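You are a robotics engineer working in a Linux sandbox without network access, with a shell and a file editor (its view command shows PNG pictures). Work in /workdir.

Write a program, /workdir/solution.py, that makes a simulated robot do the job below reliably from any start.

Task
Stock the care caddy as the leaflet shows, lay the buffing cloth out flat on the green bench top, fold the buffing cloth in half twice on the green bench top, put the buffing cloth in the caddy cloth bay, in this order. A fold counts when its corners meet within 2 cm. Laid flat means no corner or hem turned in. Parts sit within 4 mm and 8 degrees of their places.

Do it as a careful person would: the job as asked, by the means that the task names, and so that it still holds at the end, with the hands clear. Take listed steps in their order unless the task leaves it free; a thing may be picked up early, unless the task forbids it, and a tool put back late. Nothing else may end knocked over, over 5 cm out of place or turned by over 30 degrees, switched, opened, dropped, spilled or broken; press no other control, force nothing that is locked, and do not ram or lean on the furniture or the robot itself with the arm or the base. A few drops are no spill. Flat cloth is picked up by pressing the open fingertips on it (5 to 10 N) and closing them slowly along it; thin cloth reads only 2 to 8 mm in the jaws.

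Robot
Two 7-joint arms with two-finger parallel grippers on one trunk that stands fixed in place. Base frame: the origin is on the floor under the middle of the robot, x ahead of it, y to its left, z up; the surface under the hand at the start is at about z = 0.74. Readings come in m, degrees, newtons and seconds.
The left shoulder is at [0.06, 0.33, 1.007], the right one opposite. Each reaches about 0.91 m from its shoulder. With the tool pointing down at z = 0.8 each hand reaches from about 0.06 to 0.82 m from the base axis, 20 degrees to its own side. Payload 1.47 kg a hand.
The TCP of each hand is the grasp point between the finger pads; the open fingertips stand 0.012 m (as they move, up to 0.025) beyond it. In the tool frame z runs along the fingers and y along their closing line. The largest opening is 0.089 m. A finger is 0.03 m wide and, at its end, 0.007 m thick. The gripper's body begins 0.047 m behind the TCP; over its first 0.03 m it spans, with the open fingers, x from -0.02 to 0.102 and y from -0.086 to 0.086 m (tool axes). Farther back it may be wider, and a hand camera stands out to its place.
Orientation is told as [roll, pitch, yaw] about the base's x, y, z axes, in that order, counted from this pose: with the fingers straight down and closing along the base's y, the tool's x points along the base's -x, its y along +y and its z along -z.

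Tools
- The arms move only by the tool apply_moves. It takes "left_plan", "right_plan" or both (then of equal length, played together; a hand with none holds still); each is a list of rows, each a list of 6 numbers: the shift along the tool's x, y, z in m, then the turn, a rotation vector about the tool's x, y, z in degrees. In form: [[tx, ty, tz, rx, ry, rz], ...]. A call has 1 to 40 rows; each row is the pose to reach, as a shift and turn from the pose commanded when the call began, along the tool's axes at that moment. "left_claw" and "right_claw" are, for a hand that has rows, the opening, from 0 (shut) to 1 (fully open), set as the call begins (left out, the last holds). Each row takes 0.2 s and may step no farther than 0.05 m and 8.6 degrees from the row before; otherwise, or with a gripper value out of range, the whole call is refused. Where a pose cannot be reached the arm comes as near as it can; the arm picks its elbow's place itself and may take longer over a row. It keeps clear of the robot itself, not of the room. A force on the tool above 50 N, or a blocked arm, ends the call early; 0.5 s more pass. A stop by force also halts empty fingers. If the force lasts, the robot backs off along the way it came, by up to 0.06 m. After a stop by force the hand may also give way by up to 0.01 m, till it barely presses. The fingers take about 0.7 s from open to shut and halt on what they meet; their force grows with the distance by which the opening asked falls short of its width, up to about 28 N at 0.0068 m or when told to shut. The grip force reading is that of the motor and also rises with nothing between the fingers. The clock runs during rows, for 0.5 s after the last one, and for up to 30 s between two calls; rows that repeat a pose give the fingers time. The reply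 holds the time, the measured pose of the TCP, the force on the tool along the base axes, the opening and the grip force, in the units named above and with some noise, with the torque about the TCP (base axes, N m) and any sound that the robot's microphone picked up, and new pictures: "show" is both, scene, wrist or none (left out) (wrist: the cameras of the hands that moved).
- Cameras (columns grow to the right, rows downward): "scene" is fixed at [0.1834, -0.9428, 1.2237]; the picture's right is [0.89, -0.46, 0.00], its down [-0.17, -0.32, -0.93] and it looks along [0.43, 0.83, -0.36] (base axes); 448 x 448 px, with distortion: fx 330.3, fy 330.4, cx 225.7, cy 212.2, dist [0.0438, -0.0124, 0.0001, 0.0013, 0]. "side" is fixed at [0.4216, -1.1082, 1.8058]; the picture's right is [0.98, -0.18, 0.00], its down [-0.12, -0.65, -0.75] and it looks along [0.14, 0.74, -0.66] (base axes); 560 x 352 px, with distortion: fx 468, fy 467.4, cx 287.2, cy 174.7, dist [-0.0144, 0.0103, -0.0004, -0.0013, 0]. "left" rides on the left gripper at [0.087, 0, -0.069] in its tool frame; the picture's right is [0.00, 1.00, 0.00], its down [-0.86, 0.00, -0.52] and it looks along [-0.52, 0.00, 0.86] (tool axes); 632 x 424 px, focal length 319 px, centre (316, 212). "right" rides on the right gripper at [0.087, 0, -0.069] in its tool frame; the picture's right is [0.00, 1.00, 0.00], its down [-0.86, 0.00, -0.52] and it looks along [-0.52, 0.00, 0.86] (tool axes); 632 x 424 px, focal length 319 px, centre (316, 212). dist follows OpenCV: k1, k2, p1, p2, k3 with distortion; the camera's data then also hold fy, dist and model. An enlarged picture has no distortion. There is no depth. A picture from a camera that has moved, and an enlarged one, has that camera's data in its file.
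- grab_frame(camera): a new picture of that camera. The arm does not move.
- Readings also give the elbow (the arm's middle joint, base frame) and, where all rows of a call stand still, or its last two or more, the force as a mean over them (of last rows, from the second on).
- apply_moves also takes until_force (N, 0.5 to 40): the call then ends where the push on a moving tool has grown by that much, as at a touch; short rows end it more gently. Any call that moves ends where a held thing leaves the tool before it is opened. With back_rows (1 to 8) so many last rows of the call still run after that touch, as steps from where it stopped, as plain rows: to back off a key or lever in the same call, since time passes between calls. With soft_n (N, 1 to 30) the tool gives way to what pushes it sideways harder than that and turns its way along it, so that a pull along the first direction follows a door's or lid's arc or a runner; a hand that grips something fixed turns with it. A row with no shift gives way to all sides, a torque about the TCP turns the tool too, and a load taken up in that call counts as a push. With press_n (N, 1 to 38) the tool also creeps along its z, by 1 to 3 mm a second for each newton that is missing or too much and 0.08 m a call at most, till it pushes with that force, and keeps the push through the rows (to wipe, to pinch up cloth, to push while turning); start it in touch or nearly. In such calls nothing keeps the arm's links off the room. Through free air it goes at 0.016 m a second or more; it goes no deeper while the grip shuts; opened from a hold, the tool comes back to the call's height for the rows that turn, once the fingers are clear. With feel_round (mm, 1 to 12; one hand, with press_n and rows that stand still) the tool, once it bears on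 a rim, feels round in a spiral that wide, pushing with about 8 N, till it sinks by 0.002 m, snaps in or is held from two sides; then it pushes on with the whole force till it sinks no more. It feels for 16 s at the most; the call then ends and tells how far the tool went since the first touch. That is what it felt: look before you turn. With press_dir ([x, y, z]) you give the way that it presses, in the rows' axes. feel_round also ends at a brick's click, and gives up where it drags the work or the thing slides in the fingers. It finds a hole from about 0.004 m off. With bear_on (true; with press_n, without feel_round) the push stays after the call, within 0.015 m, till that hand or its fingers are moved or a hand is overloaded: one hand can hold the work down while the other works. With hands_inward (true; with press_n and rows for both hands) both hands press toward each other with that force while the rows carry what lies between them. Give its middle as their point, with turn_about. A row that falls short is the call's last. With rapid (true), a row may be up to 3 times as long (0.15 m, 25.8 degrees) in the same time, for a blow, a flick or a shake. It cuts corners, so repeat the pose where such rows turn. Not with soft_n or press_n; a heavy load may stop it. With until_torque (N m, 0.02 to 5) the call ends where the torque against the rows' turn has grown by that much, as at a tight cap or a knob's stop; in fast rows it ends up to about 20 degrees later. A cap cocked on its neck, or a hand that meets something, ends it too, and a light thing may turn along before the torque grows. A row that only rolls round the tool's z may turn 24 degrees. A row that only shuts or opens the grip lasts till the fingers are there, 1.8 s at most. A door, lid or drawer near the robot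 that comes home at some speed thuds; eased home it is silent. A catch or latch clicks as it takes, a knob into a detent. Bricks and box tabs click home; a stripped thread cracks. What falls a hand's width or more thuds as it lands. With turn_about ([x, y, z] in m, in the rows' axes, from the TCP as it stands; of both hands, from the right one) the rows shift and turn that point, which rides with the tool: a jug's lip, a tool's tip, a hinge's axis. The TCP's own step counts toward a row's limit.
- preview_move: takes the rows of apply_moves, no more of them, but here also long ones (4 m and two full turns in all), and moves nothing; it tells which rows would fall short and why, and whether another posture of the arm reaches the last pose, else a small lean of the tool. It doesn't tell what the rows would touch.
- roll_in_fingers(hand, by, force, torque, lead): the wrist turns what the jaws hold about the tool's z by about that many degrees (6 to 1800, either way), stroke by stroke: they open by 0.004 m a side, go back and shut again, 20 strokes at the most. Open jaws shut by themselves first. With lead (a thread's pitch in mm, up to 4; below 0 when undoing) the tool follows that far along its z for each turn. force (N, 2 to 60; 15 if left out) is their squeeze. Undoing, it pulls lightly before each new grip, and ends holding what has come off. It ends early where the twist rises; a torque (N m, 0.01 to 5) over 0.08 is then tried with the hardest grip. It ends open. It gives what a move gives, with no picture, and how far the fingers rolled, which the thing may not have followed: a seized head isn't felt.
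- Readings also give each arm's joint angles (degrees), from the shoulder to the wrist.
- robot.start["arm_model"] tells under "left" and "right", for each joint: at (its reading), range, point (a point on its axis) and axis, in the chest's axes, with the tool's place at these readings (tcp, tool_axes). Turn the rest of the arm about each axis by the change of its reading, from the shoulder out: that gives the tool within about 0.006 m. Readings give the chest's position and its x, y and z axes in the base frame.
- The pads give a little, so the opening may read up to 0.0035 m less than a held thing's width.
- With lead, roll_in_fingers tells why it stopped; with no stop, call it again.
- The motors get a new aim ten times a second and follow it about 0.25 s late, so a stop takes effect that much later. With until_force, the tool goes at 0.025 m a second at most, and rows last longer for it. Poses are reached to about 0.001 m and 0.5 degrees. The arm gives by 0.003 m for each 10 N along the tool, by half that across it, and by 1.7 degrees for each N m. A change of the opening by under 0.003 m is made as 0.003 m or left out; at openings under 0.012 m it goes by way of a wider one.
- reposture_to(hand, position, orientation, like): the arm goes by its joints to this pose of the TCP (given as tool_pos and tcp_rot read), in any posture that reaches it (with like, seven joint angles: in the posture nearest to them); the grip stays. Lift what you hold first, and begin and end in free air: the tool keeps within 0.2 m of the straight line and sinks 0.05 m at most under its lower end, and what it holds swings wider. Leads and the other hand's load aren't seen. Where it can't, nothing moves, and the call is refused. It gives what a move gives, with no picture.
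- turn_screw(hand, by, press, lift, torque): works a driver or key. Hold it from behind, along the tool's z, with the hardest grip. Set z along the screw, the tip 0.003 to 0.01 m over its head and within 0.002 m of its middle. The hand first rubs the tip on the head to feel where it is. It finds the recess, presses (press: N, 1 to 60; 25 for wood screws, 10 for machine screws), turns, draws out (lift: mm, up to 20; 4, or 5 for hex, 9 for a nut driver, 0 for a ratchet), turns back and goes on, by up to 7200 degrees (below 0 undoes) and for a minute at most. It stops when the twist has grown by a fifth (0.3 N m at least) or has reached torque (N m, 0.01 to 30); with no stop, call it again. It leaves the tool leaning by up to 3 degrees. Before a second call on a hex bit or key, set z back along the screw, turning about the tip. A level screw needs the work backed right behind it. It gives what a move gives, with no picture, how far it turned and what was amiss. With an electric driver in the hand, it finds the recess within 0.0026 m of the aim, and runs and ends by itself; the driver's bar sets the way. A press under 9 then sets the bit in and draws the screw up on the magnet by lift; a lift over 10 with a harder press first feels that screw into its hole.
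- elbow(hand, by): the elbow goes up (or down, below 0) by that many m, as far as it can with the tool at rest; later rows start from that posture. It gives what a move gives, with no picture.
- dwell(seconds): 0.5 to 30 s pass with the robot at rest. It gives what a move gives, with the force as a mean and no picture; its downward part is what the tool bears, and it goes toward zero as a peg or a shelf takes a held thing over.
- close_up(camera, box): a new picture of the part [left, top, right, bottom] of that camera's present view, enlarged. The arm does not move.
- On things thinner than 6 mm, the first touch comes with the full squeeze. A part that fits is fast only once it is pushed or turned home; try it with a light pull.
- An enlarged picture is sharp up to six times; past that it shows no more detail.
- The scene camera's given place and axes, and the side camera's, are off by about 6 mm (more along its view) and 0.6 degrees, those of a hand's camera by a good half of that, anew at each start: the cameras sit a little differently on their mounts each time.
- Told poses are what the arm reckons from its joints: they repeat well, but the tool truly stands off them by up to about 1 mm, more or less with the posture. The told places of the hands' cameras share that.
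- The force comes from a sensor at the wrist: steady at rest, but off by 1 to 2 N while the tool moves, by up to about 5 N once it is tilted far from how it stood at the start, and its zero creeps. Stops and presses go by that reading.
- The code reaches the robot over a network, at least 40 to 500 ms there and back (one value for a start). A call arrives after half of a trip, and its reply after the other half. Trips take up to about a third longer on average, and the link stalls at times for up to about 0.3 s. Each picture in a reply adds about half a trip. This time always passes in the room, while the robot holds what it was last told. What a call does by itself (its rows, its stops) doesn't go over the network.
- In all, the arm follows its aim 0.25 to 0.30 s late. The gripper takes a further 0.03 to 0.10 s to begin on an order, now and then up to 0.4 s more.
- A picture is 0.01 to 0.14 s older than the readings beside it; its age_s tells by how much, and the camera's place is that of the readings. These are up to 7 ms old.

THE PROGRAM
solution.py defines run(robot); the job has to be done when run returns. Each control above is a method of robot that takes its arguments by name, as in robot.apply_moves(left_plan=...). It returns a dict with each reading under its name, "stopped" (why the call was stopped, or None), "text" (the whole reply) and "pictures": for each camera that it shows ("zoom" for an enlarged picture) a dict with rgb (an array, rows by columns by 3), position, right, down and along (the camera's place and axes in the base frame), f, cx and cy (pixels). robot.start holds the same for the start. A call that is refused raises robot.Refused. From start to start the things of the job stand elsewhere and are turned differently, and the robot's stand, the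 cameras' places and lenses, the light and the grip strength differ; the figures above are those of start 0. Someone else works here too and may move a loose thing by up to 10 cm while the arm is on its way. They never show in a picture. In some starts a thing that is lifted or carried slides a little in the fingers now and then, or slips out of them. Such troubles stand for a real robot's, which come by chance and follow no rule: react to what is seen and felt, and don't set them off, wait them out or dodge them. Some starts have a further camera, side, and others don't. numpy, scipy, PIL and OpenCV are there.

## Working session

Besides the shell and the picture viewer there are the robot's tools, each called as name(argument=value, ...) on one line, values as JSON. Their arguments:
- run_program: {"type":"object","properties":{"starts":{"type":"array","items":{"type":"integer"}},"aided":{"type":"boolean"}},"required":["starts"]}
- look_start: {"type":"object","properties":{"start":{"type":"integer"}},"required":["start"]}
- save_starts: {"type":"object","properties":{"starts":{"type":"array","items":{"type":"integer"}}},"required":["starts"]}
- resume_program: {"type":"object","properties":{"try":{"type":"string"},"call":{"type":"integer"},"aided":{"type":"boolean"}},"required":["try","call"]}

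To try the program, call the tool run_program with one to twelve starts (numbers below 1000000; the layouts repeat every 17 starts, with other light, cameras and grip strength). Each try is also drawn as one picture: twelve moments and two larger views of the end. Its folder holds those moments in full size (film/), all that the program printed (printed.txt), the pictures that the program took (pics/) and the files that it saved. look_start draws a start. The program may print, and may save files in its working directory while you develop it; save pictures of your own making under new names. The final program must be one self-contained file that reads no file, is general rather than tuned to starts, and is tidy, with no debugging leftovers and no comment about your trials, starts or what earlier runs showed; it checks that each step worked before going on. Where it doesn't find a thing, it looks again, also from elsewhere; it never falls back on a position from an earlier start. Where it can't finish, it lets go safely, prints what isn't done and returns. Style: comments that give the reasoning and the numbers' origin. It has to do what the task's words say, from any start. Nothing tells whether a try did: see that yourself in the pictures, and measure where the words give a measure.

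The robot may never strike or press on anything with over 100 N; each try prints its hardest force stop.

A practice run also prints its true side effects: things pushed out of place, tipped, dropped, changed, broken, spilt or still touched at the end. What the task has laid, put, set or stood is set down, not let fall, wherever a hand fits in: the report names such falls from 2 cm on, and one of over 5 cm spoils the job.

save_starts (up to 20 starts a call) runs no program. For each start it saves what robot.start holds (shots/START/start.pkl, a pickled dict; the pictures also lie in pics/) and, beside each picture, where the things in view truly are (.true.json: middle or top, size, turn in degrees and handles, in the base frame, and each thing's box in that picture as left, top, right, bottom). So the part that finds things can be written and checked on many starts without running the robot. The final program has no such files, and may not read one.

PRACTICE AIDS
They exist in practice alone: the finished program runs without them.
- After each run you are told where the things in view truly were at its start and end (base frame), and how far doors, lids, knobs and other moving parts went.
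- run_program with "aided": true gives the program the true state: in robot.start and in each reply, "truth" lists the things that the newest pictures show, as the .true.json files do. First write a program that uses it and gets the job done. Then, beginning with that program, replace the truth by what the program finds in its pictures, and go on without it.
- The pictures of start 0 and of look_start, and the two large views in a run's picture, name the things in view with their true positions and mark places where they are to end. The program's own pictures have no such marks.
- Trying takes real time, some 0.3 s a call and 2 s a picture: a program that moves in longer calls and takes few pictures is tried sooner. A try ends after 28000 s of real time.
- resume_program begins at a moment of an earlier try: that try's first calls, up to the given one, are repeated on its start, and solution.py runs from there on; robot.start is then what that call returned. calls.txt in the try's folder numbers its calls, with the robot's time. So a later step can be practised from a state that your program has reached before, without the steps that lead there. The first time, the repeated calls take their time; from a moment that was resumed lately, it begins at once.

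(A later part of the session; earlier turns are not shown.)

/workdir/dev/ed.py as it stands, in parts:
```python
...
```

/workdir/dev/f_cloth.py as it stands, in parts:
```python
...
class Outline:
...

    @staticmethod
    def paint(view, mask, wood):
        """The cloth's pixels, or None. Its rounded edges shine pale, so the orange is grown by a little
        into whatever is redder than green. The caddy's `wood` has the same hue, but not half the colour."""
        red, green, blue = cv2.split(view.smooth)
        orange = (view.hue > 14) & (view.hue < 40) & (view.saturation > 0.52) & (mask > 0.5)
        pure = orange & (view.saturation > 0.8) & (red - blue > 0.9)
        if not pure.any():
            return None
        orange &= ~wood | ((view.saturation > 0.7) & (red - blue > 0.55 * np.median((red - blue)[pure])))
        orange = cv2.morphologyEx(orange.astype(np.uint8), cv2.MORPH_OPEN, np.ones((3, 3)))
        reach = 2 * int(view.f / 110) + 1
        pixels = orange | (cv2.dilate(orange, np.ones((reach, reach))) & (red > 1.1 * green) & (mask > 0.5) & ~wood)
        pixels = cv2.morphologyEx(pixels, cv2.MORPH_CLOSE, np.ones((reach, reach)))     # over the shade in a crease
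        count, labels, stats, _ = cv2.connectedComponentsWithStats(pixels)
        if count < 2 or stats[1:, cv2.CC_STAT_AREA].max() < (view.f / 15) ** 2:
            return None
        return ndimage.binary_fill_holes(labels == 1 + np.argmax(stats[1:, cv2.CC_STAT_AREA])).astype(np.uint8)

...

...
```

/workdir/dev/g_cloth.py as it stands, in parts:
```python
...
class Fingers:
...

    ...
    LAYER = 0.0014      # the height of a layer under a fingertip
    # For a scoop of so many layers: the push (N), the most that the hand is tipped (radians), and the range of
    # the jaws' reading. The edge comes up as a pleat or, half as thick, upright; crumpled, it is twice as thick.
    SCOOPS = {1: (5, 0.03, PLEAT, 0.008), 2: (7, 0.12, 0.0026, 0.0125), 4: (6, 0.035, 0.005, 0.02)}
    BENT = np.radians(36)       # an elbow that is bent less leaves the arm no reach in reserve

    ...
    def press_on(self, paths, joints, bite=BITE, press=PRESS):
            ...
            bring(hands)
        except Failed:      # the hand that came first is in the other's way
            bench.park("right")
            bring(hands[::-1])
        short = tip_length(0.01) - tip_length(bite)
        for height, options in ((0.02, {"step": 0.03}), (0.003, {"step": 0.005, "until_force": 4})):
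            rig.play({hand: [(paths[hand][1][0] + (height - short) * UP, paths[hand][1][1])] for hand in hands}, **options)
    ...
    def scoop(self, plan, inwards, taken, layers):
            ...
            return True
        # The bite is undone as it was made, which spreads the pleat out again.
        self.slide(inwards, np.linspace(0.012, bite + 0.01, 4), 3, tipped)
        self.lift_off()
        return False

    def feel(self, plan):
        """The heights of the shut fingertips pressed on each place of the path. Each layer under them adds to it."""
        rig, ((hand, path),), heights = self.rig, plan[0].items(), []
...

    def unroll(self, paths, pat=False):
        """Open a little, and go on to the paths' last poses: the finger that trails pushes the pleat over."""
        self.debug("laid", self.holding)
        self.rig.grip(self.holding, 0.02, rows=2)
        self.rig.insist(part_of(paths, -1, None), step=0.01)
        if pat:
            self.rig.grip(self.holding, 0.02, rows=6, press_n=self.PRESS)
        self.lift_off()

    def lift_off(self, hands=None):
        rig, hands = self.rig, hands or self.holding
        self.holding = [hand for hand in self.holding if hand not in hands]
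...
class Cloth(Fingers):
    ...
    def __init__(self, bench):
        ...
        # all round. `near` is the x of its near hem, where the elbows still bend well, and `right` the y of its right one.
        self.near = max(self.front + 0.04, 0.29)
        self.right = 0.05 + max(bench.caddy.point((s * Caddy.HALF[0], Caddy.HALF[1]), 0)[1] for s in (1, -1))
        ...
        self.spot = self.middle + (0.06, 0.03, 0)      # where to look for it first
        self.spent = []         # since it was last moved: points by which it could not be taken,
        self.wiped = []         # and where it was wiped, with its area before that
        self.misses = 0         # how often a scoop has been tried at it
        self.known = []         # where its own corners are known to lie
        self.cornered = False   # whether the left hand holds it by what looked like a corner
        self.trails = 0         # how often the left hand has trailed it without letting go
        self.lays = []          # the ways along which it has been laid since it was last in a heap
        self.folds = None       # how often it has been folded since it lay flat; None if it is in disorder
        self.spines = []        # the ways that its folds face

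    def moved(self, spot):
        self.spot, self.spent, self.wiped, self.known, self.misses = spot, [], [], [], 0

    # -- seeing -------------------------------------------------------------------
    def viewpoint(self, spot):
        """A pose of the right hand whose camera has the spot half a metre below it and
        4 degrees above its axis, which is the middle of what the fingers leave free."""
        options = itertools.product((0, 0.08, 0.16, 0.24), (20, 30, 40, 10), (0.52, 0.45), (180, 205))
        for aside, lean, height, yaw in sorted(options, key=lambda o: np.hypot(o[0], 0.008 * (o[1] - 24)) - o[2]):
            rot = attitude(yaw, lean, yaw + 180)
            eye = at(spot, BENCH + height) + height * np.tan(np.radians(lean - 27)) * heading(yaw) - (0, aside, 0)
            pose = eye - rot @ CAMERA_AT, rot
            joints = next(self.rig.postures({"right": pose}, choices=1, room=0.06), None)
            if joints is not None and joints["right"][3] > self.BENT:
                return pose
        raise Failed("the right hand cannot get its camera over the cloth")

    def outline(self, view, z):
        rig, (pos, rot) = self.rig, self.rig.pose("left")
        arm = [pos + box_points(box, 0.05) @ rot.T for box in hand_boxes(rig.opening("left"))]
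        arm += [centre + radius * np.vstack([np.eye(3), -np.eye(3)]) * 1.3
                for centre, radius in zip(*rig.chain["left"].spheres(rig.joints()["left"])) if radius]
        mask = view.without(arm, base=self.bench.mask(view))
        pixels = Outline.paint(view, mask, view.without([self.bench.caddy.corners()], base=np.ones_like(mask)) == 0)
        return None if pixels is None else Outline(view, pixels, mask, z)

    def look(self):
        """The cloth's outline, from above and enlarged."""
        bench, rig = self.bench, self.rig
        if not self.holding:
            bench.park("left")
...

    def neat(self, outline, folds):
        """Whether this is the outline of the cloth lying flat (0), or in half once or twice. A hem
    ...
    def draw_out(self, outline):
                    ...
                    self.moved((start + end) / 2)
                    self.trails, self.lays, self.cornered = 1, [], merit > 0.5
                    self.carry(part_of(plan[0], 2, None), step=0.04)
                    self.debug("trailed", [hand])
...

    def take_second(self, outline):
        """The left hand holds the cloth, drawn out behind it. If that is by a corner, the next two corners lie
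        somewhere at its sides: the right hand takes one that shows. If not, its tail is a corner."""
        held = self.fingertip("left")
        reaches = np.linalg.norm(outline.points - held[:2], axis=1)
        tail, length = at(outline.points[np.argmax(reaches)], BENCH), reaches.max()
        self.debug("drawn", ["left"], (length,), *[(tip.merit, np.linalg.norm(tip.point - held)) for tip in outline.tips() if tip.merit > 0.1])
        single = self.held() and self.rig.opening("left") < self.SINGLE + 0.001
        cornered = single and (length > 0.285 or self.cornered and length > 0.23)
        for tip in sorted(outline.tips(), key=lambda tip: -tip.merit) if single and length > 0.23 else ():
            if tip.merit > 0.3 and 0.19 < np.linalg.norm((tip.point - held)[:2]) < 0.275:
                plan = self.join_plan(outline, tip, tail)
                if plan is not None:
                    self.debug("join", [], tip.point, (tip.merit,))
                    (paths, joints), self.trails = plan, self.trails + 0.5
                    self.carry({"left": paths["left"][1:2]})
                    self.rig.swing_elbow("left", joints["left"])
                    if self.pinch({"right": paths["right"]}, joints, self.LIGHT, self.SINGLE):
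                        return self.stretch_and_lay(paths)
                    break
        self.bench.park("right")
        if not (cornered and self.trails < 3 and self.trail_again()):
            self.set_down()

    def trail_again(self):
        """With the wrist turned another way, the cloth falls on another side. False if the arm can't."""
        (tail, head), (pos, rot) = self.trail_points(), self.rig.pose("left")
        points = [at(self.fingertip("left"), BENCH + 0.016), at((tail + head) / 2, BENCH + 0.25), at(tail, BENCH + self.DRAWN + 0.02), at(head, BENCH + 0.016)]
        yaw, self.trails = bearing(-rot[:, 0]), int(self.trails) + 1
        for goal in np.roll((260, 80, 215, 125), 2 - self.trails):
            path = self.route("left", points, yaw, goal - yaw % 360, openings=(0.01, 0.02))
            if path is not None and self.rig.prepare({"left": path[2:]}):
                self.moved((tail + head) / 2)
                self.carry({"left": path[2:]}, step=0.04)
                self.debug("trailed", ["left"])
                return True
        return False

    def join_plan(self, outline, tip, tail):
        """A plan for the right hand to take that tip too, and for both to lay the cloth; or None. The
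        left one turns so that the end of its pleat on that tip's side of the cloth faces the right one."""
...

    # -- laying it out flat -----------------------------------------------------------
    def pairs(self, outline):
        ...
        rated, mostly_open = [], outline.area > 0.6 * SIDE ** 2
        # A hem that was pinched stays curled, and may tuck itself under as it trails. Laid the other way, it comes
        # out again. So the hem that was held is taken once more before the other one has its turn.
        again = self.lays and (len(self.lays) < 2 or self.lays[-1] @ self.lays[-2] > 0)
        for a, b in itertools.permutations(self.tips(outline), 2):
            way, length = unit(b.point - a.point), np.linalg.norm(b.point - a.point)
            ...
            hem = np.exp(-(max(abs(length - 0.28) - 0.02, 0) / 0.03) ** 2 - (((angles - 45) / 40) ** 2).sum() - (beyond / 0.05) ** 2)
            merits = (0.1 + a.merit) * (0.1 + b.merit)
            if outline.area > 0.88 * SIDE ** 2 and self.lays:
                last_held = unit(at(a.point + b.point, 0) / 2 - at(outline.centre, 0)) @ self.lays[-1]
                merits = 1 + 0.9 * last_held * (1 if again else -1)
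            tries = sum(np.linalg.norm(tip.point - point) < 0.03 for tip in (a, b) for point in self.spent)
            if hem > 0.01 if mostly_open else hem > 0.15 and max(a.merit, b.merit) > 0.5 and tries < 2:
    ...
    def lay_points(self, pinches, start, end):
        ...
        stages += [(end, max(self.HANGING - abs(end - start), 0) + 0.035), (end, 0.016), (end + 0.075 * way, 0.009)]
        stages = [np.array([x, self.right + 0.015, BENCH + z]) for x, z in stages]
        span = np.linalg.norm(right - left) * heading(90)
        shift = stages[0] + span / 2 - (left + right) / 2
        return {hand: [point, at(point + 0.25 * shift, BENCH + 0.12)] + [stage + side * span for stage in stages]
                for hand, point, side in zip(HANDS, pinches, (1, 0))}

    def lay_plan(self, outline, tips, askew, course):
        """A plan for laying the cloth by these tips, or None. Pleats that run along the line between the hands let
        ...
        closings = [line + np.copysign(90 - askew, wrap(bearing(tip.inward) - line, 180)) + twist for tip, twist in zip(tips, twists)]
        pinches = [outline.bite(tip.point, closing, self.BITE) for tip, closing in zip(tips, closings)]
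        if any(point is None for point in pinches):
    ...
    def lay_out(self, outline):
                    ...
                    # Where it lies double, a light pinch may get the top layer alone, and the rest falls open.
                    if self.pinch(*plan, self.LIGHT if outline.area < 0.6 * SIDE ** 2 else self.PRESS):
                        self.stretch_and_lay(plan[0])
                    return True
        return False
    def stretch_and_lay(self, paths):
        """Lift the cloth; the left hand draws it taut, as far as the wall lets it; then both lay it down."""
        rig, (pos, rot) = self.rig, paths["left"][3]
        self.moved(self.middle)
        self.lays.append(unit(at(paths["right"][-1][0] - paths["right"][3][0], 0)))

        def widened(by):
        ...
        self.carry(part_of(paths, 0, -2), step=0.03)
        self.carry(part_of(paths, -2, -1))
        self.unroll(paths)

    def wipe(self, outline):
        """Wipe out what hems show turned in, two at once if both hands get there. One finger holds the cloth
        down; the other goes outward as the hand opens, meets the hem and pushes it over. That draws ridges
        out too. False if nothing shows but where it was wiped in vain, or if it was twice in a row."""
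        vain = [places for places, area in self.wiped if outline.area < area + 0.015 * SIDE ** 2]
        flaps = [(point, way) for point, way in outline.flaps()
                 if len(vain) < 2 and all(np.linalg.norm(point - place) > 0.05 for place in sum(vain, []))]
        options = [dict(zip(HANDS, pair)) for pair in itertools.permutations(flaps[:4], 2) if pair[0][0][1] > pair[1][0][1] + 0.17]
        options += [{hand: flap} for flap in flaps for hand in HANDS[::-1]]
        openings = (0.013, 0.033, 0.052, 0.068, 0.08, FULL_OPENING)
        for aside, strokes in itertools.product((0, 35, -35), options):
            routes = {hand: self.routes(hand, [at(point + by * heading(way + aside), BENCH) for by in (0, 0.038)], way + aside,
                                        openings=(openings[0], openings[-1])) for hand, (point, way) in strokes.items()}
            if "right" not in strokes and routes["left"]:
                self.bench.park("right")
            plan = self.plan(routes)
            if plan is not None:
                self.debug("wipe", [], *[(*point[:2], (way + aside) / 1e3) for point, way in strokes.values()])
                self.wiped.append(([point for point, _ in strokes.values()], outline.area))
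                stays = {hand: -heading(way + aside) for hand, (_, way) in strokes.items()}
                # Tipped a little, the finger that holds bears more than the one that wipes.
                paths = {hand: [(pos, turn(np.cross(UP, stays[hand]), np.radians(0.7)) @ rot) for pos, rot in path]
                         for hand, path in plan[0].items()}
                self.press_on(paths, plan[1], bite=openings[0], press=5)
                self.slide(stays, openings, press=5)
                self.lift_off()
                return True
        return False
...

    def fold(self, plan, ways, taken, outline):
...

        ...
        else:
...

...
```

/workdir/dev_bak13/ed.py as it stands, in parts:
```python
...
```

```bash
cd /workdir; cat > /tmp/e1.py <<'EOF'
exec(open('/workdir/dev/ed.py').read())
F='g_cloth.py'
src=open('/workdir/dev/g_cloth.py').read()
def cut(a,b,new):
    global src
    i=src.index(a); j=src.index(b,i); src=src[:i]+new+src[j:]
def rep(a,b):
    global src
    assert src.count(a)==1,(src.count(a),a); src=src.replace(a,b)

cut("    # For a scoop of so many layers","    BENT =",'''    # For a scoop of so many layers: the push (N), the most that the hand is tipped (radians), and the
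    # range of the jaws' reading. The edge comes up as a pleat or, half as thick, upright.
    SCOOPS = {1: (5, 0.03, 0.0012, 0.0048), 2: (7, 0.12, 0.0023, 0.0068), 4: (6, 0.035, 0.005, 0.02)}
''')
rep('''        except Failed:      # the hand that came first is in the other's way
            bench.park("right")
''','''        except Failed:      # the hand that came first is in the other's way
            if self.holding:
                raise
            bench.park("right")
''')
rep('''        # The bite is undone as it was made, which spreads the pleat out again.
        self.slide(inwards, np.linspace(0.012, bite + 0.01, 4), 3, tipped)
        self.lift_off()
        return False
''','''        self.undo(inwards, taken)
        return False

    def undo(self, inwards, taken):
        """Open from a scoop as it was shut, which spreads the pleat out again."""
        self.slide(inwards, np.linspace(0.012, taken + self.BESIDE + 0.01, 4), 3)
        self.lift_off()
''')
cut("    def unroll(self","    def lift_off(",'''    def unroll(self, paths, pat=False):
        """Open a little, and go on to the paths' last poses: the finger that trails pushes the pleat over."""
        hands = list(paths)
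        self.debug("laid", hands)
        self.rig.grip(hands, 0.02, rows=2)
        self.rig.insist(part_of(paths, -1, None), step=0.01)
        if pat:
            self.rig.grip(hands, 0.02, rows=6, press_n=self.PRESS)
        self.lift_off(hands)

''')
rep("self.near = max(self.front + 0.04, 0.29)","self.near = max(self.front + 0.033, 0.29)")
cut("        self.spent = []         # since","    def neat(",'''        self.spent = []         # since it was last moved: points by which it could not be taken,
        self.wiped = []         # where it was wiped (from its middle) with its area before that,
        self.shifts = 0         # how often it has been slid along,
        self.misses = 0         # and how often a scoop has been tried at it
        self.known = []         # where its own corners are known to lie
        self.cornered = []      # the hands that hold it by one of its own corners, the surest last
        self.joins = 0          # how often a hand has reached for it since both were free
        self.way = heading(0)   # the way along which it was last trailed
        self.rest = None        # the path on which a hand that has kept its hold would have let go
        self.opened = False     # whether it lay mostly open already before it was last laid
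        self.folds = None       # how often it has been folded since it lay flat; None if it is in disorder
        self.spines = []        # the ways that its folds face

    def moved(self, spot):
        self.spot, self.rest = spot, None
        self.spent, self.wiped, self.known, self.shifts, self.misses = [], [], [], 0, 0

    # -- seeing -------------------------------------------------------------------
    def viewpoint(self, hand, spot):
        """A pose of that hand whose camera has the spot half a metre below it and 4 degrees
        above its axis, which is the middle of what the fingers leave free; or None."""
        own = heading(90 if hand == "left" else -90)
        options = itertools.product((0, 0.08, 0.16, 0.24), (20, 30, 40, 10), (0.52, 0.45), (180, 180 - 25 * own[1]))
        for aside, lean, height, yaw in sorted(options, key=lambda o: np.hypot(o[0], 0.008 * (o[1] - 24)) - o[2]):
            rot = attitude(yaw, lean, yaw + 180)
            eye = at(spot, BENCH + height) + height * np.tan(np.radians(lean - 27)) * heading(yaw) + aside * own
            pose = eye - rot @ CAMERA_AT, rot
            joints = next(self.rig.postures({hand: pose}, choices=1, room=0.05), None)
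            if joints is not None and joints[hand][3] > self.BENT:
                return pose
        return None

    def hover(self, spot):
        """Bring a free hand's camera over the spot; the right one's is the better known. Gives that hand."""
        for hand in HANDS[::-1]:
            if hand not in self.holding:
                if not self.holding:
                    self.bench.park(OTHER[hand])
                pose = self.viewpoint(hand, spot)
                if pose is not None:
                    self.bench.travel(hand, pose, grip=FULL_OPENING, hold=1)
                    return hand
        raise Failed("no hand can get its camera over the cloth")

    def outline(self, hand, view, z):
        rig, other = self.rig, OTHER[hand]
        pos, rot = rig.pose(other)
        arm = [pos + box_points(box, 0.05) @ rot.T for box in hand_boxes(rig.opening(other))]
        arm += [centre + radius * np.vstack([np.eye(3), -np.eye(3)]) * 1.3
                for centre, radius in zip(*rig.chain[other].spheres(rig.joints()[other])) if radius]
        mask = view.without(arm, base=self.bench.mask(view))
        pixels = Outline.paint(view, mask, view.without([self.bench.caddy.corners()], base=np.ones_like(mask)) == 0)
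        return None if pixels is None else Outline(view, pixels, mask, z)

    def look(self):
        """The cloth's outline, from above and enlarged."""
        rig = self.rig
        for spot in (self.spot, self.middle, self.middle + (0.1, 0.15, 0), self.middle + (0, -0.25, 0)):
            for last in (False, False, True):
                z = self.bench.caddy.height(spot) + (0.002, 0.004, 0.008)[self.folds or 0]      # the height of its edges
                hand = self.hover(spot)
                view = hand_view(rig, hand)
                outline = self.outline(hand, view, z)
                if outline is None:
                    break
                if outline.whole or last or self.holding or np.linalg.norm((outline.middle - spot)[:2]) < 0.02:
                    self.spot = outline.middle
                    rows, columns = np.nonzero(outline.pixels)
                    box = np.clip([columns.min() - 14, rows.min() - 14, columns.max() + 14, rows.max() + 14],
                                  0, view.rgb.shape[1::-1] * 2)
                    view = hand_view(rig, hand, rig.call("close_up", camera=hand, box=box.tolist()))
                    return self.outline(hand, view, z) or outline
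                spot = outline.middle
        raise Failed("the cloth is not to be seen")

''')
rep('''                    self.trails, self.lays, self.cornered = 1, [], merit > 0.5
''','''                    self.way, self.cornered, self.joins, self.opened = unit(end - start), [hand] * bool(merit > 0.5), 0, False
''')
cut("    def take_second(self","    # -- laying it out flat",'''    def take_second(self, outline):
        """One hand holds the cloth, which has trailed behind it. What trailed farthest is one of its own corners,
        and lies smooth: the other hand takes that, and both lay it down. Hung from any point and such a corner,
        the cloth lands as a triangle. Its apex is the corner next to that one, so the second time they have a hem."""
        (keeper,), taker, self.joins = self.holding, OTHER[self.holding[0]], self.joins + 1
        held = at(self.fingertip(keeper), outline.z)
        tips = sorted((tip for tip in outline.tips() if np.linalg.norm(tip.point - held) > 0.165),
                      key=lambda tip: (tip.point - held) @ self.way - 0.08 * tip.merit)
        self.debug("drawn", [keeper], *[(tip.merit, np.linalg.norm(tip.point - held), (held - tip.point) @ self.way) for tip in tips[:4]])
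        for tip in tips[:2] if self.held() and outline.area < 0.64 * SIDE ** 2 and self.joins < 6 else ():
            tries = sum(np.linalg.norm(tip.point - point) < 0.03 for point in self.spent)
            plan = tries < 2 and (held - tip.point) @ self.way > 0.09 and self.join_plan(outline, tip)
            if plan:
                paths, joints = plan
                self.debug("join", [], tip.point, (tip.merit,))
                self.spent.append(tip.point)
                self.carry({keeper: paths[keeper][1:2]})
                self.rig.swing_elbow(keeper, joints[keeper])
                if self.pinch({taker: paths[taker]}, joints, self.LIGHT, 1.0 if tries else self.SINGLE):
                    self.cornered.append(taker)
                    self.stretch_and_lay(paths)
                return
        self.bench.park(taker)
        if self.rest and self.held():
            self.unroll(self.rest)
        self.set_down()

    def join_plan(self, outline, tip):
        """A plan for the free hand to take that tip, and for both to lay the cloth; or None."""
        rig, (keeper,), taker = self.rig, self.holding, OTHER[self.holding[0]]
        held, yaw = at(self.fingertip(keeper), BENCH + 0.012), bearing(-rig.pose(keeper)[1][:, 0])
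        line = bearing(tip.point - held) + 180 * (keeper == "right")        # from the left hand to the right one
        if self.rest and np.linalg.norm(tip.point - held) < 0.3:
            twist, courses = self.twist(tip, line), self.courses(heading(0))
            closings = [self.closing(tip, line, askew) + twist for askew in (0, 45)]
        else:
            # The half of the triangle that hangs nearer to the robot will lie on top. The pleat is made along its hem.
            twist, end = 0, np.clip(self.near + 0.21, 0.53, 0.65)
            courses = [(max(end - back - 0.22, self.near - 0.02), end - back) for back in (0, 0.03)]
            closings = [line + by * (1 if taker == "right" else -1) for by in (-45, 90, 0)]
        for closing, least in itertools.product(closings, (0, 10)):
            lean = {"partner": line + 180 * (taker == "right") + twist, "least": least} if least else {}
            pinch = outline.bite(tip.point, closing, self.BITE)
            if pinch is None or not self.plan({keeper: [[rig.pose(keeper)] * 2], taker: self.routes(taker, [at(pinch, BENCH)], closing, **lean)}):
                continue
            ends, turned = {keeper: held, taker: at(pinch, BENCH)}, wrap(-90 - line)
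            for course in courses:
                points = self.lay_points([ends[hand] for hand in HANDS], *course)
                taking = self.routes(taker, points[taker], closing, turned - twist, **lean)
                keeping = (self.route(keeper, points[keeper], yaw, turned + by, (0.01, 0.02)) for by in (0, 35, -35))
                plan = taking and self.plan({keeper: [path[1:2] + path[1:] for path in keeping if path], taker: taking})
                if plan:
                    return plan
        return None

''')
cut("        # A hem that was pinched stays curled","        for a, b in itertools.permutations(self.tips","")
cut("            merits = (0.1 + a.merit)","            tries = sum(np.linalg.norm(tip.point - point) < 0.03 for tip in (a, b)",'''            merits = (0.1 + a.merit) * (0.1 + b.merit)
            if mostly_open:     # laid by its near hem, it is turned over, and what was tucked under comes out
                merits *= 1 - 0.7 * unit((a.point + b.point) / 2 - outline.centre)[0]
''')
rep('''        stages = [np.array([x, self.right + 0.015, BENCH + z]) for x, z in stages]
        span = np.linalg.norm(right - left) * heading(90)
''','''        span = np.linalg.norm(right - left) * heading(90)
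        stages = [np.array([x, self.right + 0.015 - max(span[1] - 0.26, 0) / 2, BENCH + z]) for x, z in stages]
''')
cut("    def lay_plan(self","        pinches = [outline.bite",'''    @staticmethod
    def twist(tip, line):
        """By how much the hem at an own corner runs off the line between the hands."""
        return (tip.merit > 0.3) * np.clip(wrap(bearing(tip.inward) - line - 45, 90), -30, 30)

    @staticmethod
    def closing(tip, line, askew):
        """The heading along which the fingers close at an end of a hem. Pleats that run along the hem
        let the cloth hang as a plain sheet; the more they are `askew` to it, the more they turn its sides in."""
        return line + np.copysign(90 - askew, wrap(bearing(tip.inward) - line, 180))

    def lay_plan(self, outline, tips, askew, course):
        """A plan for laying the cloth by these tips, or None."""
        line = bearing(tips[1].point - tips[0].point)
        twists = [self.twist(tip, line) for tip in tips]
        closings = [self.closing(tip, line, askew) + twist for tip, twist in zip(tips, twists)]
''')
rep('''                    if self.pinch(*plan, self.LIGHT if outline.area < 0.6 * SIDE ** 2 else self.PRESS):
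                        self.stretch_and_lay(plan[0])
''','''                    opened = outline.area > 0.6 * SIDE ** 2
                    if self.pinch(*plan, self.PRESS if opened else self.LIGHT):
                        self.opened, self.joins = opened, 0
                        self.cornered = [hand for merit, hand in sorted(zip((a.merit, b.merit), HANDS)) if merit > 0.5 and not opened]
                        self.stretch_and_lay(plan[0])
''')
rep('''        """Lift the cloth; the left hand draws it taut, as far as the wall lets it; then both lay it down."""''',
'''        """Lift the cloth; the left hand draws it taut, as far as the wall lets it; then both lay it
        down. Unless they have a hem between them, a hand that has a corner keeps its hold."""''')
rep('''        self.lays.append(unit(at(paths["right"][-1][0] - paths["right"][3][0], 0)))
''','''        self.way = heading(180 * (paths["right"][-1][0][0] < paths["right"][3][0][0]))
''')
rep('''        self.carry(part_of(paths, -2, -1))
        self.unroll(paths)
''','''        self.carry(part_of(paths, -2, -1))
        cornered = [hand for hand in self.cornered if self.PLEAT < rig.opening(hand) < self.SINGLE + 0.001]
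        hem = len(cornered) == 2 and np.linalg.norm(self.fingertip("left") - self.fingertip("right")) < SIDE - 0.01
        self.cornered = [] if hem else cornered[-1:]
        self.rest = {hand: paths[hand] for hand in self.cornered}
        self.unroll({hand: paths[hand] for hand in HANDS if hand not in self.cornered})

    def shift(self, outline, leeway):
        """Slide the open cloth into its place and square it up, under two fingertips set wide
        apart. False if it is there, give or take the leeway (twice that toward the open sides)."""
        off = np.array([outline.points.min(0) + SIDE / 2, outline.points.max(0) - SIDE / 2]) - self.middle[:2]
        if self.shifts > 2 or outline.whole and off[0].min() > -leeway and off[1].max() < 2 * leeway:
            return False
        centre, _, angle = cv2.minAreaRect(outline.points.astype(np.float32))
        centre, turned, opening = at(centre, BENCH), -wrap(angle, 90), 0.07
        way = unit(self.middle - centre)
        # They stand ahead of its middle, so that most of it is pulled.
        for ahead, closing in itertools.product((0.06, 0), (90, 0)):
            points = [centre + ahead * way, self.middle + turn(UP, np.radians(turned)) @ (ahead * way)]
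            plan = self.plan_for_one(points, closing - turned / 2, turned, (opening, opening), turning=(1, 2))
            if plan is not None:
                (hand, (_, start, end)), = plan[0].items()
                self.debug("shift", [], self.middle - centre, (turned / 1e3,))
                self.spot, self.shifts = self.middle, self.shifts + 1
                self.press_on(*plan, bite=opening, press=5)
                self.rig.go(hand, self.rig.pose(hand)[0] + end[0] - start[0], end[1], step=0.01, degrees=3, anyway=True, press_n=5)
                self.lift_off()
                return True
        return False
''')
rep("all(np.linalg.norm(point - place) > 0.05 for place in sum(vain, []))]","all(np.linalg.norm(point - outline.middle - place) > 0.05 for place in sum(vain, []))]")
rep("self.wiped.append(([point for point, _ in strokes.values()], outline.area))","self.wiped.append(([point - outline.middle for point, _ in strokes.values()], outline.area))")
cut("                # Tipped a little, the finger","                self.lift_off()\n                return True\n        return False\n\n    # -- folding",'''                higher = self.variant("higher", 0.001)

                def tipped(hand, opening):
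                    """So that the finger that holds bears more than the one that wipes."""
                    return turn(np.cross(UP, stays[hand]), min(higher / (opening + 0.007), self.variant("steep", 0.025))) @ plan[0][hand][1][1]

                paths = {hand: [(pos + tip_length(0.01) * (rot - tipped(hand, 0))[:, 2], tipped(hand, 0)) for pos, rot in path[:2]]
                         for hand, path in plan[0].items()}
                self.press_on(paths, plan[1], bite=openings[0], press=5)
                self.slide(stays, openings, 5, tipped)
''')
cut("    def fold(self, plan","    def fold_first(",'''    def fold(self, plan, ways, taken, outline):
        rig, paths, way = self.rig, plan[0], unit(sum(ways.values()))
        if not self.scoop(plan, ways, taken, 2 ** self.folds):
            return
        rig.prepare(part_of(paths, 2, None))
        if self.folds:
            # The jaws read alike on a pleat of the upper layer and on both layers upright. So the
            # end is raised a little first: the bench has to show where it lay.
            (hand, path), = paths.items()
            pose, lay = rig.pose(hand), self.fingertip(hand) - (taken - 0.014) * way
            self.carry({hand: [(pose[0] + 0.03 * way + 0.045 * UP, pose[1])]})
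            view = hand_view(rig, hand)
            pixels = view.project(np.array([lay + along * way + across * np.cross(UP, way)
                                            for along in np.linspace(-0.006, 0.006, 5) for across in np.linspace(-0.025, 0.025, 11)]))
            left = view.sample(Outline.orange(view).astype(np.float32), pixels).mean()
            self.debug("raised", [hand], (left,))
            if left > self.variant("left", 0.5):
                self.carry({hand: [(pose[0] + 0.004 * UP, pose[1])]})
                return self.undo(ways, taken)
        self.moved(outline.centre + SIDE / 4 * way)
        self.folds, self.spines = self.folds + 1, self.spines[:self.folds] + [-way]
        self.carry(part_of(paths, 2, -1))
        self.unroll(paths, pat=True)

''')
cut("        if self.neat(outline, folds) and (folds < 2","        if not moved:",'''        if self.neat(outline, folds) and (folds < 2 or self.stacked(outline)):
            if folds == 2 and self.in_bay(outline):
                return True
            if not folds and self.shift(outline, 0.022):
                return False
            self.folds, self.misses = folds, self.misses + 1
            moved = self.misses < 5 and (self.fold_first, self.fold_again, self.put_away)[folds](outline)
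        else:
            moved = (folds < 2 and outline.area > (0.72 if self.opened else 0.85) * SIDE ** 2 / 2 ** folds
                     and (not folds and self.shift(outline, 0.04) or self.wipe(outline)))
''')
rep('''            if not self.lay_out(outline):
                self.draw_out(outline)
''','''            if not (self.lay_out(outline) or outline.area > 0.6 * SIDE ** 2 and self.shift(outline, 0.022)):
                self.draw_out(outline)
''')
open('/workdir/dev/g_cloth.py','w').write(src)
sub('f_cloth.py','''    @staticmethod
    def paint(view, mask, wood):''','''    @staticmethod
    def orange(view):
        return (view.hue > 14) & (view.hue < 40) & (view.saturation > 0.52)

    @staticmethod
    def paint(view, mask, wood):''')
sub('f_cloth.py','''        orange = (view.hue > 14) & (view.hue < 40) & (view.saturation > 0.52) & (mask > 0.5)
''','''        orange = Outline.orange(view) & (mask > 0.5)
''')
sub('f_cloth.py','''        orange &= ~wood | ((view.saturation > 0.7) & (red - blue > 0.55 * np.median((red - blue)[pure])))
''','''        colour = (red - blue) / np.median((red - blue)[pure])
        orange &= (colour > 0.2) & (~wood | ((view.saturation > 0.7) & (colour > 0.55)))
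''')
sub('f_cloth.py',"& (red > 1.1 * green) & (mask > 0.5) & ~wood)","& (red > 1.1 * green) & (colour > 0.1) & (mask > 0.5) & ~wood)")
EOF
python3 /tmp/e1.py; sed -n 1,208p dev/b_view.py | grep -n "def hand_view" -A22; cat dev/sum.py
```

```text
109:def hand_view(rig, hand, reply=None):
110-    """A new picture of that hand's camera (or the reply's), with the fingers blotted out."""
111-    reply = reply or rig.call("grab_frame", camera=hand)
112-    if "zoom" in reply["pictures"]:         # an enlarged picture is exposed on its own
113-        view = View(reply["pictures"]["zoom"], rig.mount[hand], spare_light=rig.light.get(hand))
114-    else:
115-        view = View(reply["pictures"][hand], rig.mount[hand], rig.light.get(hand))
116-        rig.light[hand] = view.light
117-    pos, rot = rig.pose(hand)
118-    fingers = [pos + box_points(box, 0.02) @ rot.T for box in hand_boxes(rig.opening(hand))[:10]]
119-    # Until the camera's mount is measured, the fingers may stand 12 px off.
120-    view.free = view.without(fingers, margin=4 if rig.mount[hand].any() else 14)
121-    return view
122-
123-
124-def climb(score, start, steps, rounds=3):
125-    """Local search for the best score; `score` takes many rows of parameters at once."""
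126-    offsets = np.indices([3] * len(start)).reshape(len(start), -1).T - 1
127-    offsets = offsets[np.argsort(np.abs(offsets).sum(1))]      # staying put wins a tie
128-    best, steps = np.array(start, float), np.array(steps, float)
129-    while rounds:
130-        values = score(best + offsets * steps)
131-        best = best + offsets[np.argmax(values)] * steps
import sys,glob,re
for d in sorted(glob.glob(f'/workdir/runs/{sys.argv[1]}_*'),key=lambda s:int(s.split('start')[1])):
    out=[]
    for l in open(d+'/log.txt'):
        if 'LOOK' in l:
            m=re.search(r'folds=(\w+) open=([\d.]+)',l); a=re.search(r'apart (\d+)',l); n='neat=1' in l
            out.append(('B' if 'bay=1' in l else 'F'+m[1]+':' if m[1]!='None' else '')+(m[2].lstrip('0') if not a else '('+a[1]+')')+('*' if n else ''))
        elif ' chose ' in l:
            v=eval('['+l.split('] [')[-1]); out.append(('a' if v[0] else 'I')+('<' if v[1]<0 else '>')+('c' if v[2]>270 else 's' if v[2]<200 else ''))
        elif ' wipe ' in l: out.append('W%d'%l.count('['))
        elif ' fold ' in l: out.append('fold')
        elif ' again ' in l: out.append('again')
        elif ' away ' in l: out.append('away')
        elif ' trail ' in l: out.append('T')
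        elif ' trailed ' in l: out.append('t')
        elif ' join ' in l: out.append('J')
        elif ' stretched' in l: out[-1]+='+'
        elif 'With the cloth' in l:
            s='!!'+l[16:60].strip()
            if s not in out[-2:]: out.append(s)
        elif 'BOXED' in l: out.append('BOX') if 'BOX' not in out[-2:] else 0
        elif l.startswith('DONE'): out.append('DONE')
        elif l.startswith('rt'): out.append(l.strip())
        elif 'Error' in l or 'Failed:' in l: out.append('['+l.strip()[-60:]+']')
    print(d.split('/')[-1],' '.join(out))
```

```bash
cd /workdir; cat > /tmp/e2.py <<'EOF'
exec(open('/workdir/dev/ed.py').read())
sub('g_cloth.py','''higher = self.variant("higher", 0.001)''','''higher, steep = self.variant("higher", (0.0012, 0.03))''')
sub('g_cloth.py','''self.variant("steep", 0.025))''','''steep)''')
s=open('/workdir/dev/t_plan.py').read()
i=s.index("    def look():"); j=s.index("    def step(")
s=s[:i]+'''    def look():
        h=c.hover(c.spot); P=g.pose(h); print(' view',h[0],(P[0]+P[1]@CAMERA_AT-c.spot)[:2].round(2),end='')
'''+s[j:]
i=s.index("            t,hd=c.trail_points()"); j=s.index("    C=[m+")
s=s[:i]+'''            t,hd=c.trail_points(); u=unit(hd-t); v=np.cross(UP,u)*sd; B=hd-0.2*u+0.07*v; t=t+(k==2)*0.07*u+0.02*v
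            D=[hd,B,t,t+0.15*u-0.05*v]
            step('tail',lambda:c.take_second(mk(D,[2])))
            if c.holding==['right']:
                p=at(c.fingertip('right'),BENCH); A=p+((-0.2,0.17,0),(-0.25,0.09,0))[k==2]
                step('apex',lambda:c.take_second(mk([p+(0.02,-0.03,0),p+(0.02,0.35,0),A],[2])))
            print(' holding',c.holding,end=''); c.set_down()
'''+s[j:]
s=s.replace("    if 'w' in W:","""    def sh(o): c.shifts=0; return c.shift(o,0.022)
    if 's' in W:
        for d,a in (((-0.07,0,0),0),((0.08,0.04,0),10),((0,-0.04,0),-20),((0.05,0.1,0),30)): step('shift',lambda:sh(mk(rect(m+d,heading(a),SIDE,SIDE))))
    if 'w' in W:""")
s=s.replace("'trail','join')","'trail','join','shift')").replace("def hand_view(rig,hand,reply=None): return hand_view0(rig,hand,reply) if reply else None","def hand_view(rig,hand,reply=None): return hand_view0(rig,hand,reply) if reply else hand_view0(rig,hand,rig.robot.start)")
s=s.replace('VAR=eval(os.environ.get("VAR","{}"))','VAR=eval(os.environ.get("VAR","{\'left\':2}"))')
open('/workdir/dev/t_plan.py','w').write(s)
EOF
python3 /tmp/e2.py; (W=ds python3 dev/t_plan.py 0 15 > /tmp/a.txt 2>&1 & W=ds python3 dev/t_plan.py 10 12 > /tmp/b.txt 2>&1; wait); cut -c1-230 /tmp/a.txt /tmp/b.txt
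```

```text
start 0 0.278 0.014 [ 0.762 -0.12   0.247]
  draw view r [ 0.06 -0.08]  trail [0, 900]   l:yaw345 ln10 sw-73   l:yaw170 ln0 sw-37 -> None cpu0.8 sim27 rep1
  tail view r [ 0.06 -0.08]  join [900]   r:yaw170 ln0 sw1 span0.32   l:yaw180 ln0 sw-37 -> None cpu1.2 sim28 rep1
  apex view l [ 0.06 -0.  ]  join [900]   l:yaw133 ln0 sw-56 span0.26   l:yaw90 ln0 sw-45 r:yaw130 ln0 sw4 -> None cpu2.1 sim34 rep3 holding []
  draw view r [ 0.06 -0.08]  trail [0, 900]   l:yaw78 ln0 sw-32   l:yaw170 ln0 sw-45 -> None cpu0.8 sim34 rep4
  tail view r [ 0.06 -0.08]  join [900]   r:yaw176 ln0 sw-1 span0.32   l:yaw174 ln0 sw-28 -> None cpu1.4 sim36 rep5
  apex view l [ 0.06 -0.  ]  join [900]   l:yaw133 ln0 sw-56 span0.26   l:yaw90 ln0 sw-45 r:yaw130 ln0 sw3 -> None cpu2.2 sim34 rep3 holding []
  draw view r [ 0.06 -0.08]  trail [0, 900]   l:yaw167 ln0 sw-40   l:yaw170 ln0 sw-18 -> None cpu0.8 sim31 rep3
  tail view r [ 0.06 -0.  ]  join [900]   r:yaw124 ln0 sw-1 span0.23   l:yaw181 ln0 sw-37 r:yaw135 ln0 sw2 -> None cpu1.5 sim37 rep5 holding []
  draw view r [ 0.06 -0.08]  trail [0, 900]   l:yaw253 ln0 sw-54   l:yaw170 ln0 sw-26 -> None cpu0.9 sim27 rep1
  tail view r [ 0.06 -0.  ]  join [900]   r:yaw176 ln0 sw-1 span0.32   l:yaw174 ln0 sw-25 -> None cpu1.5 sim33 rep3
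  apex view l [ 0.06 -0.  ]  join [900]   l:yaw133 ln0 sw-56 span0.26   l:yaw90 ln0 sw-45 r:yaw130 ln0 sw3 -> None cpu2.2 sim34 rep3 holding []
  draw view r [ 0.06 -0.08]  trail [0, 900] FAILED there is no clear way for the left arm cpu5.0 sim15 rep2
  shift view r [ 0.06 -0.08]  shift [0] -> True cpu0.5 sim17 rep2
  shift view r [ 0.06 -0.08]  shift [-10] -> True cpu0.4 sim14 rep0
  shift view r [ 0.06 -0.08]  shift [20] -> True cpu0.6 sim14 rep0
  shift view r [ 0.06 -0.08]  shift [-30] -> True cpu0.4 sim15 rep0
start 15 0.228 0.064 [0.654 0.028 0.105]
  draw view r [ 0.06 -0.05]  trail [0, 900]   l:yaw165 ln0 sw-32   l:yaw170 ln0 sw-26 -> None cpu0.7 sim22 rep1
  tail view r [ 0.06 -0.08]  join [900]   r:yaw170 ln0 sw0 span0.32   l:yaw180 ln0 sw-27 -> None cpu1.1 sim28 rep1
  apex view l [0.06 0.  ]  join [900]   l:yaw133 ln0 sw-74 span0.26   l:yaw90 ln0 sw-37 r:yaw165 ln0 sw4 -> None cpu2.4 sim33 rep3 holding []
  draw view r [ 0.06 -0.05]  trail [0, 900]   l:yaw78 ln0 sw-31   l:yaw170 ln0 sw-52 -> None cpu0.6 sim27 rep0
  tail view r [ 0.06 -0.08]  join [900]   r:yaw176 ln0 sw-1 span0.32   l:yaw174 ln0 sw-29 -> None cpu1.3 sim38 rep6
  apex view l [0.06 0.  ]  join [900]   l:yaw133 ln0 sw-74 span0.26   l:yaw90 ln0 sw-37 r:yaw165 ln0 sw2 -> None cpu2.3 sim33 rep3 holding []
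  draw view r [ 0.06 -0.05]  trail [0, 900]   l:yaw167 ln0 sw-43   l:yaw170 ln0 sw-25 -> None cpu0.6 sim27 rep1
  tail view r [ 0.06 -0.08]  join [900]   r:yaw124 ln0 sw-4 span0.23   l:yaw181 ln0 sw-32 r:yaw135 ln0 sw-2 -> None cpu1.2 sim26 rep0 holding []
  draw view r [ 0.06 -0.08]  trail [0, 900]   l:yaw253 ln0 sw-51   l:yaw170 ln0 sw-26 -> None cpu0.8 sim27 rep1
  tail view r [ 0.06 -0.08]  join [900]   r:yaw176 ln0 sw-1 span0.32   l:yaw174 ln0 sw-25 -> None cpu1.2 sim28 rep1
  apex view l [0.06 0.  ]  join [900]   l:yaw133 ln0 sw-74 span0.26   l:yaw90 ln0 sw-37 r:yaw165 ln0 sw2 -> None cpu2.4 sim33 rep3 holding []
  draw view r [ 0.06 -0.05]  trail [0, 900]   l:yaw135 ln0 sw21   l:yaw170 ln0 sw1 -> None cpu0.8 sim35 rep4
  tail view r [0.06 0.03]  join [900]   r:yaw170 ln0 sw-1 span0.32   l:yaw180 ln0 sw-30 -> None cpu1.2 sim35 rep4
  apex view l [0.06 0.  ]  join [900]   l:yaw133 ln0 sw-74 span0.26   l:yaw90 ln0 sw-37 r:yaw165 ln0 sw1 -> None cpu2.4 sim31 rep2 holding []
  shift view r [ 0.06 -0.05]  shift [0] -> True cpu0.5 sim18 rep0
  shift view r [ 0.06 -0.05]  shift [-10] -> True cpu0.4 sim14 rep0
  shift view r [ 0.06 -0.05]  shift [20] -> True cpu0.6 sim14 rep0
  shift view r [ 0.06 -0.05]  shift [-30] -> True cpu0.5 sim15 rep0

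start 10 0.428 0.014 [ 0.885 -0.14   0.232]
  draw view r [-0.02 -0.01]  trail [0, 900]   l:yaw345 ln10 sw-33   l:yaw170 ln0 sw-14 -> None cpu0.9 sim30 rep2
  tail view r [-0.02 -0.01]  join [900]   r:yaw170 ln0 sw-1 span0.32   l:yaw180 ln0 sw-46 -> None cpu1.3 sim36 rep5
  apex view l [0.06 0.  ]  join [900]   l:yaw133 ln0 sw-44 span0.26   l:yaw90 ln0 sw-39 r:yaw130 ln10 sw5 -> None cpu2.1 sim30 rep1 holding []
  draw view r [-0.02 -0.01]  trail [0, 900]   l:yaw78 ln0 sw-36   l:yaw170 ln0 sw-44 -> None cpu1.0 sim29 rep1
  tail view r [ 0.06 -0.08]  join [900]   r:yaw176 ln0 sw-3 span0.32   l:yaw174 ln0 sw-44 -> None cpu1.4 sim26 rep0
  apex view l [0.06 0.  ]  join [900]   l:yaw133 ln0 sw-44 span0.26   l:yaw90 ln0 sw-38 r:yaw130 ln10 sw3 -> None cpu2.2 sim30 rep1 holding []
  draw view r [-0.02 -0.01]  trail [0, 900]   l:yaw167 ln0 sw-31   l:yaw170 ln0 sw-26 -> None cpu0.9 sim28 rep1
  tail view r [ 0.06 -0.08]  join [900]   r:yaw124 ln0 sw-3 span0.23   l:yaw181 ln0 sw-48 r:yaw135 ln0 sw-3 -> None cpu1.4 sim30 rep2 holding []
  draw view r [-0.02 -0.01]  trail [0, 900]   l:yaw253 ln0 sw-45   l:yaw170 ln0 sw-27 -> None cpu0.9 sim28 rep1
  tail view r [ 0.06 -0.08]  join [900]   r:yaw176 ln0 sw-1 span0.32   l:yaw174 ln0 sw-44 -> None cpu1.5 sim32 rep3
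  apex view l [0.06 0.  ]  join [900]   l:yaw133 ln0 sw-44 span0.26   l:yaw90 ln0 sw-38 r:yaw130 ln10 sw6 -> None cpu2.1 sim30 rep1 holding []
  draw view r [-0.02 -0.01]  trail [0, 900]   l:yaw135 ln20 sw-28   l:yaw170 ln0 sw-25 -> None cpu1.6 sim31 rep2
  tail view r [ 0.06 -0.08]  join [900]   r:yaw170 ln0 sw-2 span0.32   l:yaw180 ln0 sw-46 -> None cpu1.4 sim30 rep2
  apex view l [0.06 0.  ]  join [900]   l:yaw133 ln0 sw-44 span0.26   l:yaw90 ln0 sw-39 r:yaw130 ln10 sw3 -> None cpu2.2 sim30 rep1 holding []
  shift view r [-0.02 -0.01]  shift [0] -> True cpu1.0 sim24 rep1
  shift view r [-0.02 -0.01]  shift [-10] -> True cpu1.1 sim24 rep1
  shift view r [-0.02 -0.01]  shift [20] -> True cpu1.5 sim27 rep3
  shift view r [-0.02 -0.01]  shift [-30] -> True cpu1.2 sim25 rep2
start 12 0.278 0.214 [0.72  0.064 0.314]
  draw view r [-0.02 -0.17]  trail [0, 900]   l:yaw345 ln0 sw-70   l:yaw170 ln0 sw-22 -> None cpu2.1 sim25 rep0
  tail view r [ 0.06 -0.13]  join [900]   r:yaw170 ln0 sw-3 span0.32   l:yaw180 ln0 sw-30 -> None cpu2.5 sim29 rep1
  apex view l [ 0.06 -0.  ]  join [900]   l:yaw313 ln0 sw-55 span0.25   l:yaw270 ln0 sw-30 r:yaw165 ln10 sw-1 -> None cpu4.9 sim33 rep2 holding []
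  draw view r [ 0.06 -0.13]  trail [0, 900]   l:yaw78 ln10 sw-40   l:yaw170 ln0 sw-49 -> None cpu1.9 sim33 rep3
  tail view r [ 0.14 -0.24]  join [900]   r:yaw176 ln0 sw-5 span0.32   l:yaw174 ln0 sw-29 -> None cpu3.2 sim30 rep2
  apex view l [ 0.06 -0.  ]  join [900]   l:yaw313 ln0 sw-55 span0.25   l:yaw270 ln0 sw-30 r:yaw165 ln10 sw-3 -> None cpu4.5 sim33 rep2 holding []
  draw view r [ 0.06 -0.13]  trail [0, 900]   l:yaw167 ln0 sw-44   l:yaw170 ln0 sw-24 -> None cpu2.0 sim29 rep2
  tail view r [ 0.06 -0.13]  join [900]   r:yaw124 ln20 sw-11 span0.23   l:yaw181 ln0 sw-33 r:yaw135 ln10 sw7 -> None cpu7.3 sim33 rep3 holding []
  draw view r [ 0.06 -0.13]  trail [0, 900]   l:yaw253 ln0 sw-60   l:yaw170 ln0 sw-23 -> None cpu1.7 sim28 rep1
  tail view r [ 0.06 -0.13]  join [900]   r:yaw176 ln0 sw1 span0.32   l:yaw174 ln0 sw-29 -> None cpu2.3 sim33 rep3
  apex view l [ 0.06 -0.  ]  join [900]   l:yaw313 ln0 sw-44 span0.25   l:yaw270 ln0 sw27 r:yaw165 ln10 sw3 -> None cpu5.6 sim35 rep3 holding []
  draw   BOXED left
 view r [ 0.06 -0.13]  trail [0, 900]   l:yaw135 ln0 sw-60   l:yaw170 ln0 sw-28 -> None cpu2.0 sim35 rep3
  tail view r [ 0.06 -0.13]  join [900]   r:yaw170 ln0 sw1 span0.32   l:yaw180 ln0 sw-28 -> None cpu2.4 sim31 rep2
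  apex view l [ 0.06 -0.  ]  join [900]   l:yaw313 ln0 sw-44 span0.25   l:yaw270 ln0 sw27 r:yaw165 ln10 sw3 -> None cpu5.8 sim35 rep3 holding []
  shift   BOXED left
 view r [ 0.06 -0.13]  shift [0] -> True cpu2.6 sim28 rep2
  shift view r [ 0.06 -0.13]  shift [-10] -> True cpu2.6 sim28 rep4
  shift view r [ 0.06 -0.13]  shift [20] -> True cpu2.6 sim26 rep3
  shift view r [ 0.06 -0.13]  shift [-30] -> True cpu2.9 sim24 rep2
```

```bash
cd /workdir; cat > /tmp/e3.py <<'EOF'
exec(open('/workdir/dev/ed.py').read())
sub('g_cloth.py','''        for closing, least in itertools.product(closings, (0, 10)):
            lean = {"partner": line + 180 * (taker == "right") + twist, "least": least} if least else {}
            pinch = outline.bite(tip.point, closing, self.BITE)
            if pinch is None or not self.plan(''','''        pinches = [(outline.bite(tip.point, closing, self.BITE), closing) for closing in closings]
        pinches = sorted((p for p in pinches if p[0] is not None), key=lambda p: max(np.linalg.norm(p[0] - tip.point), 0.052))
        for (pinch, closing), least in itertools.product(pinches, (0, 10)):
            lean = {"partner": line + 180 * (taker == "right") + twist, "least": least} if least else {}
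            if not self.plan(''')
sub('g_cloth.py',"for by in (-45, 90, 0)]","for by in (-45, 0, 90)]")
sub('t_plan.py',"except Failed as e: print(' FAILED',e,end=''); c.holding=[]","except Failed as e: import traceback; print(' FAILED',e,[f.name for f in traceback.extract_tb(e.__traceback__)][2:],end=''); c.holding=[]")
EOF
python3 /tmp/e3.py; (W=dlwf A="[0,8]" python3 dev/t_plan.py 0 7 > /tmp/a.txt 2>&1 & W=lwf A="[0,8]" python3 dev/t_plan.py 10 12 15 > /tmp/b.txt 2>&1; wait); cut -c1-230 /tmp/a.txt /tmp/b.txt | grep -E "start|FAILED|False|BOX"
```

```text
start 0 0.278 0.014 [ 0.762 -0.12   0.247]
  draw view r [ 0.06 -0.08]  trail [0, 900] FAILED there is no clear way for the left arm ['draw_out', 'pinch', 'press_on', 'bring', 'travel', 'play'] cpu5.4 sim15 rep2
start 7 0.278 0.114 [ 0.745 -0.06  -0.007]
start 10 0.428 0.014 [ 0.885 -0.14   0.232]
start 12 0.278 0.214 [0.72  0.064 0.314]
start 15 0.228 0.064 [0.654 0.028 0.105]
```

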